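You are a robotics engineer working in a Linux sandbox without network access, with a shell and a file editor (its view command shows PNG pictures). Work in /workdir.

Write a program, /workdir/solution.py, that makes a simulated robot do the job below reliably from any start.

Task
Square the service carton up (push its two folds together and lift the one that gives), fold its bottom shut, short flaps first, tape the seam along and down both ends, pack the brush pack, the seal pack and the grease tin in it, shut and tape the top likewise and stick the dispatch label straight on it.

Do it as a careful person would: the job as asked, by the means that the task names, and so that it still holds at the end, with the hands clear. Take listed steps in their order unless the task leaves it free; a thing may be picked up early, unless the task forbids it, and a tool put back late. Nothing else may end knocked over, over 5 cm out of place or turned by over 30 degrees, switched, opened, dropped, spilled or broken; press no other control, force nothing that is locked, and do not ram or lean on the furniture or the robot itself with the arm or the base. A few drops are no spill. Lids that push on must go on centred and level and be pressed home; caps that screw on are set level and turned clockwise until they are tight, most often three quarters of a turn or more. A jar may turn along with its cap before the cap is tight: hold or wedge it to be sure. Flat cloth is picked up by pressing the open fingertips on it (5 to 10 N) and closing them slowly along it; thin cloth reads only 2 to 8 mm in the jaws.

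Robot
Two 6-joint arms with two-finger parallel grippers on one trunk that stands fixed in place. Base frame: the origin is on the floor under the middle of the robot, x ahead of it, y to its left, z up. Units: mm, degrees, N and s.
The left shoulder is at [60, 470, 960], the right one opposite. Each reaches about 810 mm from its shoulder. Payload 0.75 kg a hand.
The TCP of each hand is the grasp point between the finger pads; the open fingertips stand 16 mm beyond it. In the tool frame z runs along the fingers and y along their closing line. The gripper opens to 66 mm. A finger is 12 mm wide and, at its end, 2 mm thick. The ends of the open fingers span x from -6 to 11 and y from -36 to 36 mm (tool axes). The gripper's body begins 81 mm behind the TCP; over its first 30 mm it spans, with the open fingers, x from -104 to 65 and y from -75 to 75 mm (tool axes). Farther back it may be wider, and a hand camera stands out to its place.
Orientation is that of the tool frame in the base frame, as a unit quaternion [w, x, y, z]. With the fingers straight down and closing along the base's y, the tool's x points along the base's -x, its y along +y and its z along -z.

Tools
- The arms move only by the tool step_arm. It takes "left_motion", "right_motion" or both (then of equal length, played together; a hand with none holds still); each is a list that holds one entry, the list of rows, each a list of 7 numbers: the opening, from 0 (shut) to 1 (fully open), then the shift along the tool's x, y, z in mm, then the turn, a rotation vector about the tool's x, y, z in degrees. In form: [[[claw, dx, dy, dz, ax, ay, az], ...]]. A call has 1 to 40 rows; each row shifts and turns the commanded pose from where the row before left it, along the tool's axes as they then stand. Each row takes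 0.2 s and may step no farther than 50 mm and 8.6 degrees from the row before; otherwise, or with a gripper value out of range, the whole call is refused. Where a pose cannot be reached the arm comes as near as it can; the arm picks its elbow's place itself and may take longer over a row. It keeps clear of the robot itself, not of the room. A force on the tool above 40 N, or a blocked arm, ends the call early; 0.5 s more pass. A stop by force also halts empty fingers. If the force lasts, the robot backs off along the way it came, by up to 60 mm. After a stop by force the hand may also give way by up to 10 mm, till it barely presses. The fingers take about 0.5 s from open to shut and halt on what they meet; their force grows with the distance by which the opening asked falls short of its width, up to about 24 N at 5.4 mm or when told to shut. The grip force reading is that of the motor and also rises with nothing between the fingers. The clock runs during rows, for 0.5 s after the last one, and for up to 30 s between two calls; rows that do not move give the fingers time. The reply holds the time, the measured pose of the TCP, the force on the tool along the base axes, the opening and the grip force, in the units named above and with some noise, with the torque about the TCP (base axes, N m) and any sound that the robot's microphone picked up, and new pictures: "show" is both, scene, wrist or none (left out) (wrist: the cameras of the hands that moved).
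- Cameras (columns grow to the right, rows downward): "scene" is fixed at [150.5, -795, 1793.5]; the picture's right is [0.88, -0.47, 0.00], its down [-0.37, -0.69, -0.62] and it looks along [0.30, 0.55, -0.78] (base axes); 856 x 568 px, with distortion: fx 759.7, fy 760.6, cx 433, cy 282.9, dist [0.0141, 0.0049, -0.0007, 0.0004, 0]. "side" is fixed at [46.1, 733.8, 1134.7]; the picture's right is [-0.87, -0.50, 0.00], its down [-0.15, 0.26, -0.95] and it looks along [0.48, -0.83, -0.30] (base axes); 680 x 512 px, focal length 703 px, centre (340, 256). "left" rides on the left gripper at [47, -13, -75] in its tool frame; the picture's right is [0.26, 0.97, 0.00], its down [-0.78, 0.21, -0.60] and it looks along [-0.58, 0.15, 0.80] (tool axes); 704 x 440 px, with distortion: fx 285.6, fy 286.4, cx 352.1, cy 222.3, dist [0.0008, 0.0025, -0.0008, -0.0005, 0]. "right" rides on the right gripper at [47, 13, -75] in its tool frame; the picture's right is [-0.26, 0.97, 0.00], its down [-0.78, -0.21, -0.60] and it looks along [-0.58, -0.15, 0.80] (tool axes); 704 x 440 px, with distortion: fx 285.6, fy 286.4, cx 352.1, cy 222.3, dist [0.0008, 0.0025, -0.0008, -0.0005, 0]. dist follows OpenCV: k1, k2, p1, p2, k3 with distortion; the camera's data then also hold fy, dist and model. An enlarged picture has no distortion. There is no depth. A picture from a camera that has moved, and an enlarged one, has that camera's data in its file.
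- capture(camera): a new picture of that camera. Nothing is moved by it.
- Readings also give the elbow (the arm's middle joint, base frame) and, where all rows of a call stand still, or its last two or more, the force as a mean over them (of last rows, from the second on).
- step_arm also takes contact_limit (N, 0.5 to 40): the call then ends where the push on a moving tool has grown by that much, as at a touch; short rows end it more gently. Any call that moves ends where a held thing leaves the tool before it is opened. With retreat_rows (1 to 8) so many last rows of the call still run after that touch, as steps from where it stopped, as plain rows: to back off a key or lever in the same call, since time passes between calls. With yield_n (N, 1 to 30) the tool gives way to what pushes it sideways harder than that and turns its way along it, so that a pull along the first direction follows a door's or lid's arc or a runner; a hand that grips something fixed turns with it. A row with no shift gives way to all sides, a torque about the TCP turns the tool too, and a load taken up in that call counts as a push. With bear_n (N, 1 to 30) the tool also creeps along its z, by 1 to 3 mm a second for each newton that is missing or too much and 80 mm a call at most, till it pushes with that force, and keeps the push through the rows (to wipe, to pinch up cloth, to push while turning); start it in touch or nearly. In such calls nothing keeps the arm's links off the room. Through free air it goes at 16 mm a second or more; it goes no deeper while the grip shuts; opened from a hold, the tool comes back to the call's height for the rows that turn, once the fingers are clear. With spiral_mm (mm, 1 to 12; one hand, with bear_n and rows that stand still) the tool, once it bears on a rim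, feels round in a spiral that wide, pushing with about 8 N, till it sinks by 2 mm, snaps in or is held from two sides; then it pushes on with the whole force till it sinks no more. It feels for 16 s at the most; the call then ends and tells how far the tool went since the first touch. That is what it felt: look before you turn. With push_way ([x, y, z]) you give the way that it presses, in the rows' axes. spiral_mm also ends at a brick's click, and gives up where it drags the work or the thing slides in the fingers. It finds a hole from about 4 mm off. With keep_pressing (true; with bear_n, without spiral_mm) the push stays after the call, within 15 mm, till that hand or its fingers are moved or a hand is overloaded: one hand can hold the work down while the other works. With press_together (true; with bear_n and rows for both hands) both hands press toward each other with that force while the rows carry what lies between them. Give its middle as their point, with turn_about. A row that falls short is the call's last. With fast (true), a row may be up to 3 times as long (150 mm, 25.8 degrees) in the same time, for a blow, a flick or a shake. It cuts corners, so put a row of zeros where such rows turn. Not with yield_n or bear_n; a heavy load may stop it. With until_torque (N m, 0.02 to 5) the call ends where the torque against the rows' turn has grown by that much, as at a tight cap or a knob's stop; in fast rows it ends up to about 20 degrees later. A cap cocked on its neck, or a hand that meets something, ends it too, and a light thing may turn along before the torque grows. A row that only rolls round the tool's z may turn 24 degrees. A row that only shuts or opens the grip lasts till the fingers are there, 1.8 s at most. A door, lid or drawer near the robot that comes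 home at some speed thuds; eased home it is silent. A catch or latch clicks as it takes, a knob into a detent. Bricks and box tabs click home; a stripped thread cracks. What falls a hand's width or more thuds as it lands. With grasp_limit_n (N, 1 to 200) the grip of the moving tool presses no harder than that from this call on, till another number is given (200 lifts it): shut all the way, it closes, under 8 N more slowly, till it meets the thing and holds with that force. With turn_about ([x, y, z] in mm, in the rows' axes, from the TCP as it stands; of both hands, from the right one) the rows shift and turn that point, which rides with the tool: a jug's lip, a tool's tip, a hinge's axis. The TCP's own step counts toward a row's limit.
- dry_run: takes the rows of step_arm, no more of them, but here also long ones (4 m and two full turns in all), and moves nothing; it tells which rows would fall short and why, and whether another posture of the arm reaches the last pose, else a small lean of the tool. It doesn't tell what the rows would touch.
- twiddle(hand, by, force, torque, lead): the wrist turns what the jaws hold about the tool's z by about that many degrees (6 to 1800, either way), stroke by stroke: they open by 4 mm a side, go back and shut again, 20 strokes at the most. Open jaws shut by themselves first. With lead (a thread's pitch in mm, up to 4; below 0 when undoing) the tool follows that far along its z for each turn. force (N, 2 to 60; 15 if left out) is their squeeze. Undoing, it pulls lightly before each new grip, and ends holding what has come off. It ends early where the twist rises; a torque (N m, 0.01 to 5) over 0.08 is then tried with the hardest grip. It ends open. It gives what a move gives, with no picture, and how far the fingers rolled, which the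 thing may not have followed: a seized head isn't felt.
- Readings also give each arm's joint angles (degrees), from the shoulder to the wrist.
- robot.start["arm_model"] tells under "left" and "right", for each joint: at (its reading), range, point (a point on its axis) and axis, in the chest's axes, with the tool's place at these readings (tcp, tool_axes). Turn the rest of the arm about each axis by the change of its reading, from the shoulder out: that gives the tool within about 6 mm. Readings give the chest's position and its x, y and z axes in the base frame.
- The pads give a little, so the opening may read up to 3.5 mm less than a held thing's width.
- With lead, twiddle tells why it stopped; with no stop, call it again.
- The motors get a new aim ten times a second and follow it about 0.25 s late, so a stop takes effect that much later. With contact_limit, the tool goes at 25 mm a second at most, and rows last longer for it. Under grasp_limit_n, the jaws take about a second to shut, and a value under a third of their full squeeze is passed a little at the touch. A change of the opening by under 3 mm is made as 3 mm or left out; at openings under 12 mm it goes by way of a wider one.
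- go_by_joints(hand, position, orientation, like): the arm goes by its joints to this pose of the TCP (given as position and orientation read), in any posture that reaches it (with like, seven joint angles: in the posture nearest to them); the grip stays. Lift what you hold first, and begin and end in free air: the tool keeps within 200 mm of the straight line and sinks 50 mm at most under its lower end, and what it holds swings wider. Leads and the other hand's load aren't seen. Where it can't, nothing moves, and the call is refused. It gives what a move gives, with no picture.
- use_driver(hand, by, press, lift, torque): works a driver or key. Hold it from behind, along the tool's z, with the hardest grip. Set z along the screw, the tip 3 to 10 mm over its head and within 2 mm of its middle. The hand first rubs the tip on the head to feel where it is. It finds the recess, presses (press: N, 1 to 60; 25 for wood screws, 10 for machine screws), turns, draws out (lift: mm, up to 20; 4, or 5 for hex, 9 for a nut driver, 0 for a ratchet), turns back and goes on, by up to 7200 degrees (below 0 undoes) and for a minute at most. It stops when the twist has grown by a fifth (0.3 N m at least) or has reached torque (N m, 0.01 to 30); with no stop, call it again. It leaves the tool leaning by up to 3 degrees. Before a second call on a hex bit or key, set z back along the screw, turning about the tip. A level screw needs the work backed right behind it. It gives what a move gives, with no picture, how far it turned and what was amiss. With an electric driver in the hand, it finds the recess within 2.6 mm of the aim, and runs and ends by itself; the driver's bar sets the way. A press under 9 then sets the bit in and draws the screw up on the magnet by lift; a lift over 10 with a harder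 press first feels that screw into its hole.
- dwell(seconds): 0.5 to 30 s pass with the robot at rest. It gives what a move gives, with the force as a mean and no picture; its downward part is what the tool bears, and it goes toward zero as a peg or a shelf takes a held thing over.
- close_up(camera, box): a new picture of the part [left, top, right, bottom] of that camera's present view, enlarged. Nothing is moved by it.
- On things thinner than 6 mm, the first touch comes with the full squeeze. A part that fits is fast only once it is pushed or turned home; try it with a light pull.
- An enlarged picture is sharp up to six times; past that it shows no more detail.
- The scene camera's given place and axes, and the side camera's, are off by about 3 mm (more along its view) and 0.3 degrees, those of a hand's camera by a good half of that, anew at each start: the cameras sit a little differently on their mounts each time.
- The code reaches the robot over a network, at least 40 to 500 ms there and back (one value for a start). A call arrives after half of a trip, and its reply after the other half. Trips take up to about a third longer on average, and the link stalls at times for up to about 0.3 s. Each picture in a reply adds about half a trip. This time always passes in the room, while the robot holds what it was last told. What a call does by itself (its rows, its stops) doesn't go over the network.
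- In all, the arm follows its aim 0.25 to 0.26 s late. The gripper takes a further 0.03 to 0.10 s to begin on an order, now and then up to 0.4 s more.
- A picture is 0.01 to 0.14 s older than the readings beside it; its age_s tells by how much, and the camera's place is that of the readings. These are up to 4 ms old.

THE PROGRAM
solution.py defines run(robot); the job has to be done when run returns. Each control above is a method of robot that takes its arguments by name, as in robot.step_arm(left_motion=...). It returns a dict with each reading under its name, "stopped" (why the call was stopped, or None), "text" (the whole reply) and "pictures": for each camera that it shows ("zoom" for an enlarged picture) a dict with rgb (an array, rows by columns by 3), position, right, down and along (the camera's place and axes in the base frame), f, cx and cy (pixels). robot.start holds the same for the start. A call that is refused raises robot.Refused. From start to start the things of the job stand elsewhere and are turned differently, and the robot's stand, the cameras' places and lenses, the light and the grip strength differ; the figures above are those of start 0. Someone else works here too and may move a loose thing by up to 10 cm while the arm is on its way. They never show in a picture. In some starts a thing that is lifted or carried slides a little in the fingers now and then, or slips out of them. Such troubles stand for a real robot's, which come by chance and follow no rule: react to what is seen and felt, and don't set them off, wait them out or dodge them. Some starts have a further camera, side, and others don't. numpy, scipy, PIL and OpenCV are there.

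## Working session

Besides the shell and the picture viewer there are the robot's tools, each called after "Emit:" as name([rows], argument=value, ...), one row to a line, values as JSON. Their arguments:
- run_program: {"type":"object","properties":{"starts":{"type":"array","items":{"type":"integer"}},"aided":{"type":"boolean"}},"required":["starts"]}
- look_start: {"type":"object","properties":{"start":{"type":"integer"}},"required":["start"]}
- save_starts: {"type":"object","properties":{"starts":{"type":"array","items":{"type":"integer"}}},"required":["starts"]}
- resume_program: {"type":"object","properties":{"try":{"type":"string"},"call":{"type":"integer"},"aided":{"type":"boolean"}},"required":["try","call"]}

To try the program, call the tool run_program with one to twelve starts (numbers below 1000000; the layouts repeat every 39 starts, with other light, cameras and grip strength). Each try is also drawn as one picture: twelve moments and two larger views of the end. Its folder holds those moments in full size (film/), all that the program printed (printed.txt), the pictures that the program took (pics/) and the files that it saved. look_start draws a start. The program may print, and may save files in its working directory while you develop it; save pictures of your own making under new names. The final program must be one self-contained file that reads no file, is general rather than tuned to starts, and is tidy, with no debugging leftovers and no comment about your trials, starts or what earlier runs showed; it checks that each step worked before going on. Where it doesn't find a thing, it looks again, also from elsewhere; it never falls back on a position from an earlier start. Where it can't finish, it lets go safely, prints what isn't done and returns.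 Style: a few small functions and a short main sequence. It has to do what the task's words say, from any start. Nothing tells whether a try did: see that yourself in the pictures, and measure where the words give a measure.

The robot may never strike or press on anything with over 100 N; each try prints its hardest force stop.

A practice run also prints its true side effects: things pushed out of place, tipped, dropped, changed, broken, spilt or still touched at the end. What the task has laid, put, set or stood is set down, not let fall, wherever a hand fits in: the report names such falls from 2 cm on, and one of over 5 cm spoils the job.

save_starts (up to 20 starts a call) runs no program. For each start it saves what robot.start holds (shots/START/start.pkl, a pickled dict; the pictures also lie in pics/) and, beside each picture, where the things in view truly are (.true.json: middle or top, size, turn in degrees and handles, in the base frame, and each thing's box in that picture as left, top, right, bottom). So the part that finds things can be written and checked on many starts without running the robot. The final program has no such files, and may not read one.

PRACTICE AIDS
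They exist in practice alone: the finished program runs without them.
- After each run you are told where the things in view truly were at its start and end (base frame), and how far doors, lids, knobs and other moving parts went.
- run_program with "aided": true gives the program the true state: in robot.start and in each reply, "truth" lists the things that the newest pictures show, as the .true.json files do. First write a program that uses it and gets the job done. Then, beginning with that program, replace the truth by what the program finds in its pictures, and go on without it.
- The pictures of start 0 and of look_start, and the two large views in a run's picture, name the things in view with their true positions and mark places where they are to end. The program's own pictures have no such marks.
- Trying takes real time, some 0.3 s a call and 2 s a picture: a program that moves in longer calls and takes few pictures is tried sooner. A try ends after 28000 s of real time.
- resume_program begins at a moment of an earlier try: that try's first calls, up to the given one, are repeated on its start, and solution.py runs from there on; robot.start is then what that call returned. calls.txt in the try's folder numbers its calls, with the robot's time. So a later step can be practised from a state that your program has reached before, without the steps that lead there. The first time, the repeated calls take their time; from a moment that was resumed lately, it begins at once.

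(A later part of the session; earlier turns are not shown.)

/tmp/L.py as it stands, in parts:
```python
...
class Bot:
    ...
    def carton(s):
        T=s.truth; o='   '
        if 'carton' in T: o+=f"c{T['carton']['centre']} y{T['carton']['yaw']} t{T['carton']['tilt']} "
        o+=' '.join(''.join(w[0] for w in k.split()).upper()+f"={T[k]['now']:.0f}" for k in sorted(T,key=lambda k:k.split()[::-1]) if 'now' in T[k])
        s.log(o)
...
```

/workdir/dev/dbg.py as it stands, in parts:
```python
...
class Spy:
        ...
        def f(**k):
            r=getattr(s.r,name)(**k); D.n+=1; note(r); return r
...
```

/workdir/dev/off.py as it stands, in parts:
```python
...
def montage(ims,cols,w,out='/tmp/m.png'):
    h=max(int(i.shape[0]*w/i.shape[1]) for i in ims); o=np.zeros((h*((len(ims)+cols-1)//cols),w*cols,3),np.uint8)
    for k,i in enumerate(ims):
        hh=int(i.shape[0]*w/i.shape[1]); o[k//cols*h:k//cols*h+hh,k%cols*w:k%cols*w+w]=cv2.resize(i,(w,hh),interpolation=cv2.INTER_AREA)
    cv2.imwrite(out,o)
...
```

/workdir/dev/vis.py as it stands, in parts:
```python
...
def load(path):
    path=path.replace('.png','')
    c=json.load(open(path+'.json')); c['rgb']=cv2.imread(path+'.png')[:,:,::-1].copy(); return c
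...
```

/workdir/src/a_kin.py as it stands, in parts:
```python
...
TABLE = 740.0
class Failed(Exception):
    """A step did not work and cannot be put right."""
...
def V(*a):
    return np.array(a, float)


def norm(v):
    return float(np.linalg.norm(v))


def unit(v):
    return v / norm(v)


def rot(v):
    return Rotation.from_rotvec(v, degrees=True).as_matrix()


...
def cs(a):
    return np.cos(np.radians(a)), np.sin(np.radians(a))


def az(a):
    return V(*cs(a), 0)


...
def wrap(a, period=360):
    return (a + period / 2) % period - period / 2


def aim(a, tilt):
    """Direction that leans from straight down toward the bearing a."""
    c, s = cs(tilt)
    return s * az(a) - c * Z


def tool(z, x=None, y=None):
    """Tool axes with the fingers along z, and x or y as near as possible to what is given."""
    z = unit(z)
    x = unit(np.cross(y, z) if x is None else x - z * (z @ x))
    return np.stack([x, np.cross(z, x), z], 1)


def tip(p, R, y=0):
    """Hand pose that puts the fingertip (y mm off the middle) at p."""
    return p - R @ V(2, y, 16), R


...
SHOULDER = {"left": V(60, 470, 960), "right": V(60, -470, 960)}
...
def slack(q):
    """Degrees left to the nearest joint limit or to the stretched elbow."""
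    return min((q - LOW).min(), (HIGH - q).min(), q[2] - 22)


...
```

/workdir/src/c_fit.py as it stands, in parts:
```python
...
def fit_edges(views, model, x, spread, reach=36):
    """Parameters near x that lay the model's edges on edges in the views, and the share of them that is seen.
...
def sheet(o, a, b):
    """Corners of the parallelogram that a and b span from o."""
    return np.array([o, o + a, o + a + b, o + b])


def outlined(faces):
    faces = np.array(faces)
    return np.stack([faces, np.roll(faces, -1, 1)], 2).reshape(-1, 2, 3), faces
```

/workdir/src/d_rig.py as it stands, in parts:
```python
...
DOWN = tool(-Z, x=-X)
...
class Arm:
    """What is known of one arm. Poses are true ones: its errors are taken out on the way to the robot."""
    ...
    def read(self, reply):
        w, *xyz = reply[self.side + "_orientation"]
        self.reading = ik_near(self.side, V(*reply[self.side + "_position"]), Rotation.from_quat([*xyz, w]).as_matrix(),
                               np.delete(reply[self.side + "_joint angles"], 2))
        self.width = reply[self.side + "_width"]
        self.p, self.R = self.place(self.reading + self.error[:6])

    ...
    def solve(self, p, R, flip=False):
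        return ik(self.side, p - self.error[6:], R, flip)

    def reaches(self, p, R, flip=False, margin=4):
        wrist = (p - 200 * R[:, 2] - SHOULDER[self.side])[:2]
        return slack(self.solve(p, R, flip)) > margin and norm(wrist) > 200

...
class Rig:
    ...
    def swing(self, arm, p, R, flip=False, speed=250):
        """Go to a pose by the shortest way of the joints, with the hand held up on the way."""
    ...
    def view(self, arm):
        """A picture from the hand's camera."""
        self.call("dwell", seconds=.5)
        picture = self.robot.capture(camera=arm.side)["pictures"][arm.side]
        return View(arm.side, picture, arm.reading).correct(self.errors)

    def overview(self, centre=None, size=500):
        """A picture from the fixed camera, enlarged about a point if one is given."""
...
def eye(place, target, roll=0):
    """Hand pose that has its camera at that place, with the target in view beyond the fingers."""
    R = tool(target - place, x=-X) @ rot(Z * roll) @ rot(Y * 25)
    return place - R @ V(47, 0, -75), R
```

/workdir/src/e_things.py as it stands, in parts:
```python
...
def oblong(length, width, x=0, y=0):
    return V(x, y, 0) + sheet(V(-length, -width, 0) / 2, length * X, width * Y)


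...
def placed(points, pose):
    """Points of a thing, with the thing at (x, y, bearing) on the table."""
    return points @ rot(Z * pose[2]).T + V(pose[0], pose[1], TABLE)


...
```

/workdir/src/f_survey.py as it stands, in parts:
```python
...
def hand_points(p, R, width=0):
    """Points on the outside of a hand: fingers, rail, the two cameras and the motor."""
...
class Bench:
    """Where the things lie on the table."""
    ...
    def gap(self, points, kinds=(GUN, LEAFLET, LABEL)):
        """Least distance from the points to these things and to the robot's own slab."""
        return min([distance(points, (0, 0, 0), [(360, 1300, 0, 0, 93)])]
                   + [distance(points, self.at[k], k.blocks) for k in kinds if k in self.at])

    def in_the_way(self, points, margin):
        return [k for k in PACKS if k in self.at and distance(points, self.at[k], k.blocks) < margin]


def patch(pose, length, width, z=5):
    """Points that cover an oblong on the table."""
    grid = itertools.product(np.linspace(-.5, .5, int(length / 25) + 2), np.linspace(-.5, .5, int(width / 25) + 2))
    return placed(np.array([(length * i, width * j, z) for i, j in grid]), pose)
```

```bash
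cd /workdir; cat > src/g_carton.py <<'E'
# ---------------------------------------------------------------- the carton

ON_FLAPS, ON_BOTTOM = 177, 105      # height of the upper creases, with the lower flaps open or shut
FLAPS = "near", "left", "far", "right"


def carton_faces(shear, upper, lower):
    """Walls and flaps about the carton's middle: x along the seam, z along the tube. Flaps at None are left out."""
    side = az(shear) * 75
    corners = [110 * X + side, 110 * X - side, -110 * X - side, -110 * X + side]
    faces = []
    for i, a in enumerate(corners):
        along, half = corners[(i + 1) % 4] - a, 51 if i % 2 else 47
        faces.append(sheet(a - half * Z, along, 2 * half * Z))
        for up, angle in ((Z, upper[i]), (-Z, lower[i])):
            if angle is not None:
                c, s = cs(angle)
                slit = unit(along) * (2 if i % 2 else 4)
                faces.append(sheet(a + half * up + slit, along - 2 * slit, 75 * (c * up + s * np.cross(unit(along), Z))))
    return np.array(faces)


class Box:
    """The upright carton. u runs along its seam toward the robot, l across it to the left, z up from the creases."""

    def __init__(self, pose, height, shear=90, flaps=(0, 0, 0, 0)):
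        self.pose, self.height, self.shear, self.flaps = V(*pose), height, shear, dict(zip(FLAPS, flaps))
        self.u, self.heading = az(pose[2]), pose[2]
        self.l = np.cross(self.u, Z)

    def at(self, u=0, l=0, z=0):
        return V(*self.pose[:2], TABLE + self.height + z) + u * self.u + l * self.l

    def crease(self, flap):
        """Middle of a flap's crease, and the level direction in which the flap shuts."""
        side = rot(Z * self.shear) @ self.u
        return {"near": (self.at(108.5, 0, -4), np.cross(side, -Z)), "far": (self.at(-108.5, 0, -4), np.cross(side, Z)),
                "left": (self.at() - 73.5 * side, -self.l), "right": (self.at() + 73.5 * side, self.l)}[flap]

    def model(self, x):
        """x: place, heading, shear and the four flaps' angles."""
        covered = min(self.flaps["left"], self.flaps["right"]) > 60
        upper = [None if covered and i % 2 == 0 else a for i, a in enumerate(x[4:])]
        faces = carton_faces(x[3], upper, [0 if self.height == ON_FLAPS else None] * 4)
        return outlined(placed(faces + (self.height - 51) * Z, x))

    def state(self):
        return V(*self.pose, self.shear, *self.flaps.values())


def lying(x):
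    """Edges and faces of the open tube on its long wall; x: middle of that wall, its bearing, the walls' angle."""
    c, s = cs(x[3])
    faces = carton_faces(x[3], [0] * 4, [0] * 4) @ np.array([X, Z, -Y]) + V(75 * c, 0, 75 * s + 2)
    return outlined(placed(faces, x))


def search(views, model, guess, spread, good=.55):
    """Fit a model near the guess; if little of it is seen there, try all round."""
    best = fit_edges(views, model, guess, spread)
    for radius, count in ((45, 6), (95, 12)):
        if best[1] < good:
            shifts = [np.pad(radius * az(a)[:2], (0, len(guess) - 2)) for a in np.linspace(0, 360, count, False)]
            best = max([best] + [fit_edges(views, model, guess + s, spread) for s in shifts], key=lambda fit: fit[1])
    return best


def views_of(rig, point, size, arms, wider=0):
    """Pictures of a place from the fixed camera and from these hands, which stay raised beside it."""
    views = []
    for arm in arms:
        out = unit((SHOULDER[arm.side] - point) * V(1, 1, 0))
        for back in range(130 + wider, 500, 20):
            pose = eye(V(*(point + back * out)[:2], max(1090, point[2] + 270)), point, -wider * np.sign(out[1]))
            if arm.reaches(*pose, margin=8):
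                break
        rig.swing(arm, *pose)
        views.append(rig.view(arm))
    return views


def glance(rig, point, size=420, arms=()):
    """Pictures of a place from the fixed camera, and from these hands where they stand."""
    return [rig.overview(point, size)] + [rig.view(arm) for arm in arms]


E
cat > src/h_square.py <<'E'
# ---------------------------------------------------------------- squaring up

class Folds:
    """Poses of the two shut hands at the folds of the flat carton; s runs from the left fold to the right one."""

    def __init__(self, pose, offset, tilt, lean, camera, right_tilt):
        self.u = az(wrap(pose[2] + 90, 180) - 90)
        self.n = np.cross(Z, self.u)
        self.fold = V(*pose[:2], TABLE) - 185 * self.u
        self.origin = self.fold + offset * self.n
        self.how = offset, tilt, lean, camera, right_tilt
        self.tilt, self.lean, self.camera, self.right_tilt = tilt, lean, camera, right_tilt

    def left(self, s, z, more=0):
        R = rot(self.n * -(self.tilt + more)) @ rot(self.u * self.lean) @ tool(-Z, x=self.camera * self.n)
        return tip(self.origin + s * self.u + (z + 6 * cs(self.lean)[1]) * Z, R)

    def right(self, s, z, tilt=None, y=0):
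        R = rot(self.n * (self.right_tilt if tilt is None else tilt)) @ tool(-Z, x=-self.n)
        return tip(self.origin + s * self.u + z * Z, R, y)

    def corner(self, angle, ds, dz, tilt, y=0):
        """The right hand at the fold that rises, with the short walls at that angle."""
        c, s = cs(angle)
        return self.right(220 + 150 * c + 3 * s + ds, 150 * s + dz, tilt, y)


def squaring_plan(rig, bench, flat, site):
    """Where to slide the flat carton, how to take it there, and which packs have to go first."""
    ways = list(itertools.product((-25, 0, 28), (33, 40), (0, 15, 30), (-1, 1), (33, 22)))
    ways.sort(key=lambda w: w[2] + w[1] - w[4])
    steps = np.arange(-200, 121, 20)
    best, taken = (np.inf,), set(bench.in_the_way(patch(site, 280, 220), 15))
    for shift in sorted(itertools.product(steps, steps, [0]), key=norm):
        pose, cost = flat + shift, norm(shift) + 60 * any(shift)
        swept = np.concatenate([patch(flat + k * V(*shift), 370, 250) for k in np.linspace(0, 1, 5)[1:]])
        if cost > best[0] or pose[0] < bench.edge + 90 or any(shift) and bench.gap(swept) < 12:
            continue
        for how in ways:
            folds = Folds(pose, *how)
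            left, right = folds.left(-14, 0, 5), folds.right(384, 5)
            total = cost + 2 * (how[2] + how[1] - how[4])
            if total > best[0] or not (rig.left.reaches(*folds.left(15, 0)) and rig.right.reaches(*right)):
                continue
            hands = np.r_[hand_points(*left), hand_points(*right)]
            if bench.gap(hands) < 8 or min(left[0][0], right[0][0]) < bench.edge + 25 or hands[:, 2].min() < TABLE - 3:
                continue
            packs = set(bench.in_the_way(hands, 10) + (bench.in_the_way(swept, 10) if any(shift) else []))
            total += 80 * len(packs - taken)
            if total < best[0] and rig.right.reaches(*folds.corner(130, -26, 0, 33, 17), margin=0):
                best = total, pose, how, packs | taken
    if len(best) == 1:
        raise Failed("there is no room to square the carton up")
    return best[1:]


E
cat > src/i_close.py <<'E'
# ---------------------------------------------------------------- poses at the upright carton

ROLLER, GRIP = V(141.5, -50.5, 0), V(-40, -17.5, -5)       # in the tape gun's own axes


def gun_pose(box, s, z, lean, push=0 * Z):
    """Hand pose that has the gun's roller over the seam at s, z, with the handle leant toward the robot."""
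    G = rot(box.l * -lean) @ np.stack([-Z, -box.u, -box.l], 1)
    return box.at(s, 0, z) + G @ (GRIP - ROLLER), G @ rot(Y * -40) @ DOWN, push


def pressing(box, u, l, z, turn, tilt=45):
    """Pose of the left hand with its fingertips on the carton's top, coming from the near left."""
    return tip(box.at(u, l, z), tool(aim(box.heading - 180 + turn, tilt), x=-Z))


def squeeze_pose(box, sign, middle, M, roll, away=0):
    """Pose of the left (+1) or right (-1) hand on a long wall of the carton, which is turned by M about its middle."""
    up = rot(box.l * -roll) @ Z
    R = tool(-sign * box.l - up, x=sign * box.l - up)
    return tip(middle + M @ (sign * (75 + away) * box.l), M @ R)


E
cat > /tmp/t6.py <<'E'
exec(open('/workdir/dev/off.py').read())
exec(open('/workdir/dev/fake.py').read())
for s in range(39):
    rig,bench=fake(s); t=time.time()
    try: pose,how,packs=squaring_plan(rig,bench,bench.at[FLAT],(bench.edge+160,-180,178)); print(s,(pose-bench.at[FLAT])[:2],how,[k.name[:4] for k in packs],'%.0fs'%(time.time()-t))
    except Failed as e: print(s,e)
E
cat > dev/fake.py <<'E'
LAY=pickle.load(open('/workdir/dev/lay.pkl','rb')); LAY[1]['tape gun']=V(550,-436,-9)
class O: pass
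def fake(s):
    rig=O(); rig.left,rig.right=Arm('left'),Arm('right'); rig.arms={'left':rig.left,'right':rig.right}
    L=LAY[s]; b=Bench.__new__(Bench); b.edge=L['edge']; b.at={k:L[k.name] for k in (GUN,LEAFLET,FLAT,LABEL,*PACKS)}
    if b.at[LEAFLET] is None or abs(b.at[LEAFLET][2])>16: b.at[LEAFLET]=V(b.edge+490,b.at[FLAT][1],0)
    b.at={k:V(*p) for k,p in b.at.items()}; b.at[LABEL][2]=wrap(b.at[LABEL][2],180)
    return rig,b
E
python3 /tmp/t6.py
```

```text
0 [-100.   20.] (-25, 33, 0, -1, 33) ['grea'] 2s
1 [0. 0.] (-25, 33, 15, 1, 33) [] 0s
2 [0. 0.] (-25, 40, 15, -1, 22) ['grea'] 0s
3 [-80.   0.] (-25, 33, 15, -1, 33) [] 1s
4 [-80.   0.] (-25, 33, 0, 1, 33) ['brus'] 1s
5 there is no room to square the carton up
6 [-60.  20.] (-25, 33, 30, -1, 33) ['seal'] 0s
7 there is no room to square the carton up
8 [-120.    0.] (-25, 33, 30, -1, 33) ['brus'] 1s
9 [0. 0.] (-25, 40, 0, -1, 33) ['brus'] 0s
10 [-80.   0.] (-25, 33, 15, -1, 33) ['brus'] 1s
11 [-40. -40.] (-25, 33, 0, 1, 22) ['brus'] 2s
12 there is no room to square the carton up
13 [ 0. 60.] (-25, 33, 0, -1, 33) ['brus'] 0s
14 [-60.  20.] (-25, 33, 0, 1, 33) ['grea'] 1s
15 [-80. -20.] (-25, 33, 0, -1, 33) [] 0s
16 [-100.    0.] (-25, 33, 0, -1, 33) [] 1s
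17 [-60.   0.] (-25, 33, 0, 1, 33) ['brus'] 1s
18 [0. 0.] (-25, 33, 30, -1, 22) ['brus'] 0s
19 [ 0. 20.] (0, 33, 15, -1, 22) [] 0s
20 [0. 0.] (-25, 33, 30, -1, 33) ['seal'] 0s
21 [  0. 100.] (-25, 33, 15, -1, 22) ['brus'] 0s
22 [-60.  40.] (-25, 33, 0, 1, 33) ['brus'] 0s
23 [-60.   0.] (-25, 33, 30, -1, 33) [] 1s
24 there is no room to square the carton up
25 [-100.    0.] (-25, 33, 0, -1, 33) [] 1s
26 [0. 0.] (-25, 33, 0, -1, 33) ['grea'] 0s
27 [-40.  20.] (28, 33, 0, -1, 22) ['brus'] 0s
28 [-20.   0.] (28, 33, 0, -1, 22) [] 0s
29 [-120.   20.] (-25, 33, 0, -1, 33) [] 1s
30 [-40.  80.] (-25, 33, 30, 1, 33) ['brus'] 0s
31 [-60. -40.] (-25, 33, 0, -1, 22) [] 1s
32 [-60. -20.] (-25, 33, 0, 1, 33) ['brus'] 2s
33 there is no room to square the carton up
34 there is no room to square the carton up
35 [-80.   0.] (-25, 33, 0, 1, 33) [] 1s
36 [20. 20.] (28, 33, 0, 1, 22) ['brus'] 0s
37 there is no room to square the carton up
38 [-60.  20.] (-25, 33, 0, 1, 33) [] 1s
```

```bash
cd /workdir; cat > /tmp/t7.py <<'E'
exec(open('/workdir/dev/off.py').read())
exec(open('/workdir/dev/fake.py').read())
ims=[]
for s in (5,7,12,24,33,34,37,0,25,30,8,6):
    rig,b=fake(s); im=np.full((260,400,3),255,np.uint8); f=lambda P:np.int32(np.c_[(400-P[:,1])/3,(900-P[:,0])/3])
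    cv2.line(im,(0,int((900-b.edge)/3)),(400,int((900-b.edge)/3)),(0,0,0))
    for k,p in b.at.items():
        for bl in k.blocks: cv2.polylines(im,[f(placed(oblong(*bl[:4]),p))],True,(0,0,200) if k in PACKS else (0,0,0))
    cv2.circle(im,(int(-70/3),280),233,(0,200,0)); cv2.putText(im,str(s),(4,14),0,.5,(0,100,0)); ims.append(im)
montage(ims,4,400)
E
python3 /tmp/t7.py
```

```text
(no output)
```

View /tmp/m.png

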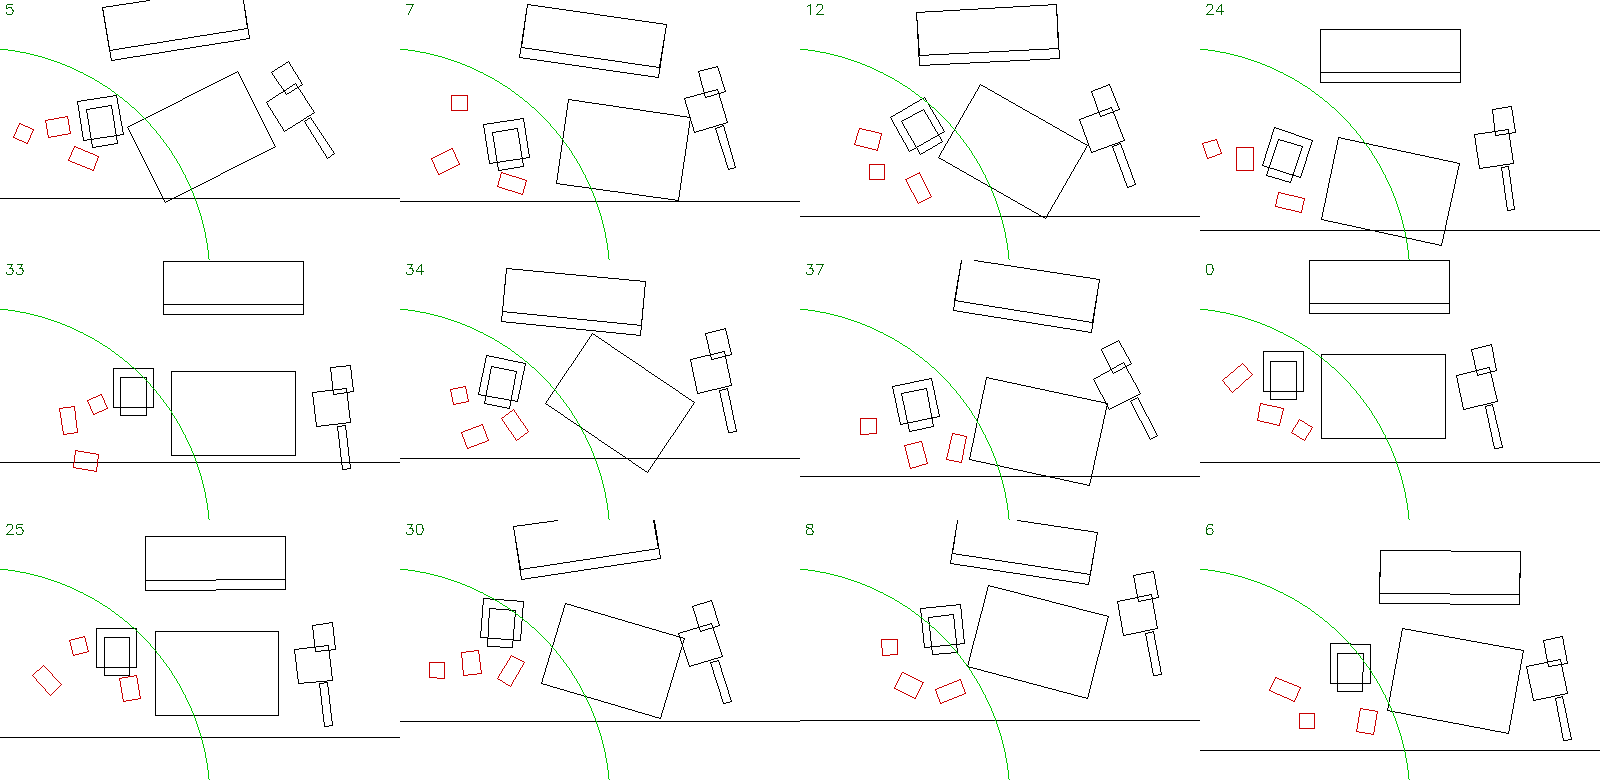

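```bash
cd /workdir; cat > /tmp/t8.py <<'E'
exec(open('/workdir/dev/off.py').read())
L,R=Arm('left'),Arm('right')
def sl(a,pose,flip=False): return slack(a.solve(*pose[:2],flip))
def keys(x,y,T):
    hi,lo=Box((x,y,T),ON_FLAPS),Box((x,y,T),ON_BOTTOM); I=np.eye(3)
    return dict(h=sl(L,pressing(hi,40,0,0,-45)),a=sl(L,pressing(hi,0,20,0,-80)),f=sl(L,squeeze_pose(lo,1,lo.at(0,0,-50),I,-25)),F=sl(R,squeeze_pose(lo,-1,lo.at(0,0,-50),I,-25)),
      s=sl(L,squeeze_pose(hi,1,hi.at(0,0,-50),I,65)),S=sl(R,squeeze_pose(hi,-1,hi.at(0,0,-50),I,65)),
      g=sl(R,gun_pose(hi,-145,34,0)),n=sl(R,gun_pose(hi,112,-36,72),True),N=sl(R,gun_pose(lo,112,-36,68),True),c=sl(R,gun_pose(lo,112,-44,38),True),t=sl(R,gun_pose(hi,104,8,-5)))
for T in(160,170,180):
    print('T',T)
    for x in(480,450,420,390,360,330):
        o=''
        for y in(-60,-90,-120,-150,-180,-210,-240):
            k=keys(x,y,T); m=min(k,key=k.get); o+=f' {m}{k[m]:4.0f}'
        print(x,o)
hi=Box((400,-160,175),ON_FLAPS); lo=Box((400,-160,175),ON_BOTTOM)
for r in(65,40,20,0,-25): print(r,L.solve(*squeeze_pose(hi,1,hi.at(0,0,-50),np.eye(3),r)),R.solve(*squeeze_pose(hi,-1,hi.at(0,0,-50),np.eye(3),r)))
print(gun_pose(hi,0,0,30)[0], hand_points(*gun_pose(lo,112,-36,68)[:2],20)[:,2].min())
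E
python3 /tmp/t8.py
```

```text
T 160
480  f -11 f -11 f -11 f -11 f -11 h -11 h -11
450  f -11 f -11 f -11 f -11 f -11 f -11 h -11
420  f  -6 f -11 f -11 f -11 f -11 f -11 f -11
390  f   6 f  -2 f -11 f -11 f -11 f -11 f -11
360  f  12 f   7 f   0 f -11 f -11 f -11 f -11
330  t  16 f  13 f   8 f   0 f -11 f -11 f -11
T 170
480  f -11 f -11 f -11 f -11 f -11 f -11 f -11
450  g -11 g -11 f -11 f -11 f -11 f -11 f -11
420  g -11 g -11 g -11 f -11 f -11 f -11 f -11
390  g -11 s   2 s  -2 s  -4 f -11 f -11 f -11
360  s  -0 s  -4 s  -2 s   2 S  -4 f -11 f -11
330  s  -4 s  -0 s   4 s   8 S   2 f  -3 f -11
T 180
480  g -11 g -11 f -11 f -11 f -11 f -11 f -11
450  g -11 g -11 g -11 g -11 f -11 f -11 f -11
420  g -11 g -11 g -11 g -11 g -11 f -11 f -11
390  g -11 g -11 g -11 g -11 g -11 h -11 f -11
360  g -11 g -11 g   5 S  13 f  11 h  -0 f -11
330  S   3 S  -3 S  -0 S   7 S  15 h  10 h -11
65 [  60.7   40.8   95.1 -164.6   29.3   97.1] [ 28.1  17.9 151.3 164.1  62.3 111.3]
40 [  56.6   37.7   88.1  121.2    5.6 -174.2] [ 22.8   7.5 144.3 133.3  34.6 154.3]
20 [ 52.5  40.   77.7  48.   23.8 -88.9] [  18.4    7.6  134.8   89.2   33.6 -152.5]
0 [ 48.4  46.6  63.2  45.7  45.9 -72.4] [  14.8   12.8  123.8   64.9   47.3 -118.4]
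-25 [ 44.   62.1  35.7  50.6  72.7 -52.3] [ 11.6  23.4 109.7  55.4  67.9 -95. ]
[ 338.5 -149.6 1090.7] 845.6658574234583
```

```bash
cd /workdir; ls; ls src dev
```

```text
__pycache__
dev
l.sh
ls_true.py
m.sh
mk.sh
pics
runs
shots
solution.py
src
start0
dev:
alllay.py
ba.py
c1.py
caltest.py
camerr.py
dbg.py
e1.py
e10.py
e11.py
e12.py
e13.py
e2.py
e3.py
e4.py
e5.py
e6.py
e7.py
e8.py
e9.py
fake.py
g0.py
g1.py
g2.py
g3.py
h0.py
id.py
id2.py
id3.py
id4.py
l1.py
l2.py
l3.py
lay.pkl
lay.py
lib0.py
maps.py
mock.py
off.py
s1.py
t1.py
t10.py
t11.py
t2.py
t3.py
t4.py
t5.py
t6.py
t7.py
t8.py
t9.py
t_ik.py
vis.py

src:
a_kin.py
b_cam.py
c_fit.py
d_rig.py
e_things.py
f_survey.py
g_carton.py
h_square.py
i_close.py
```

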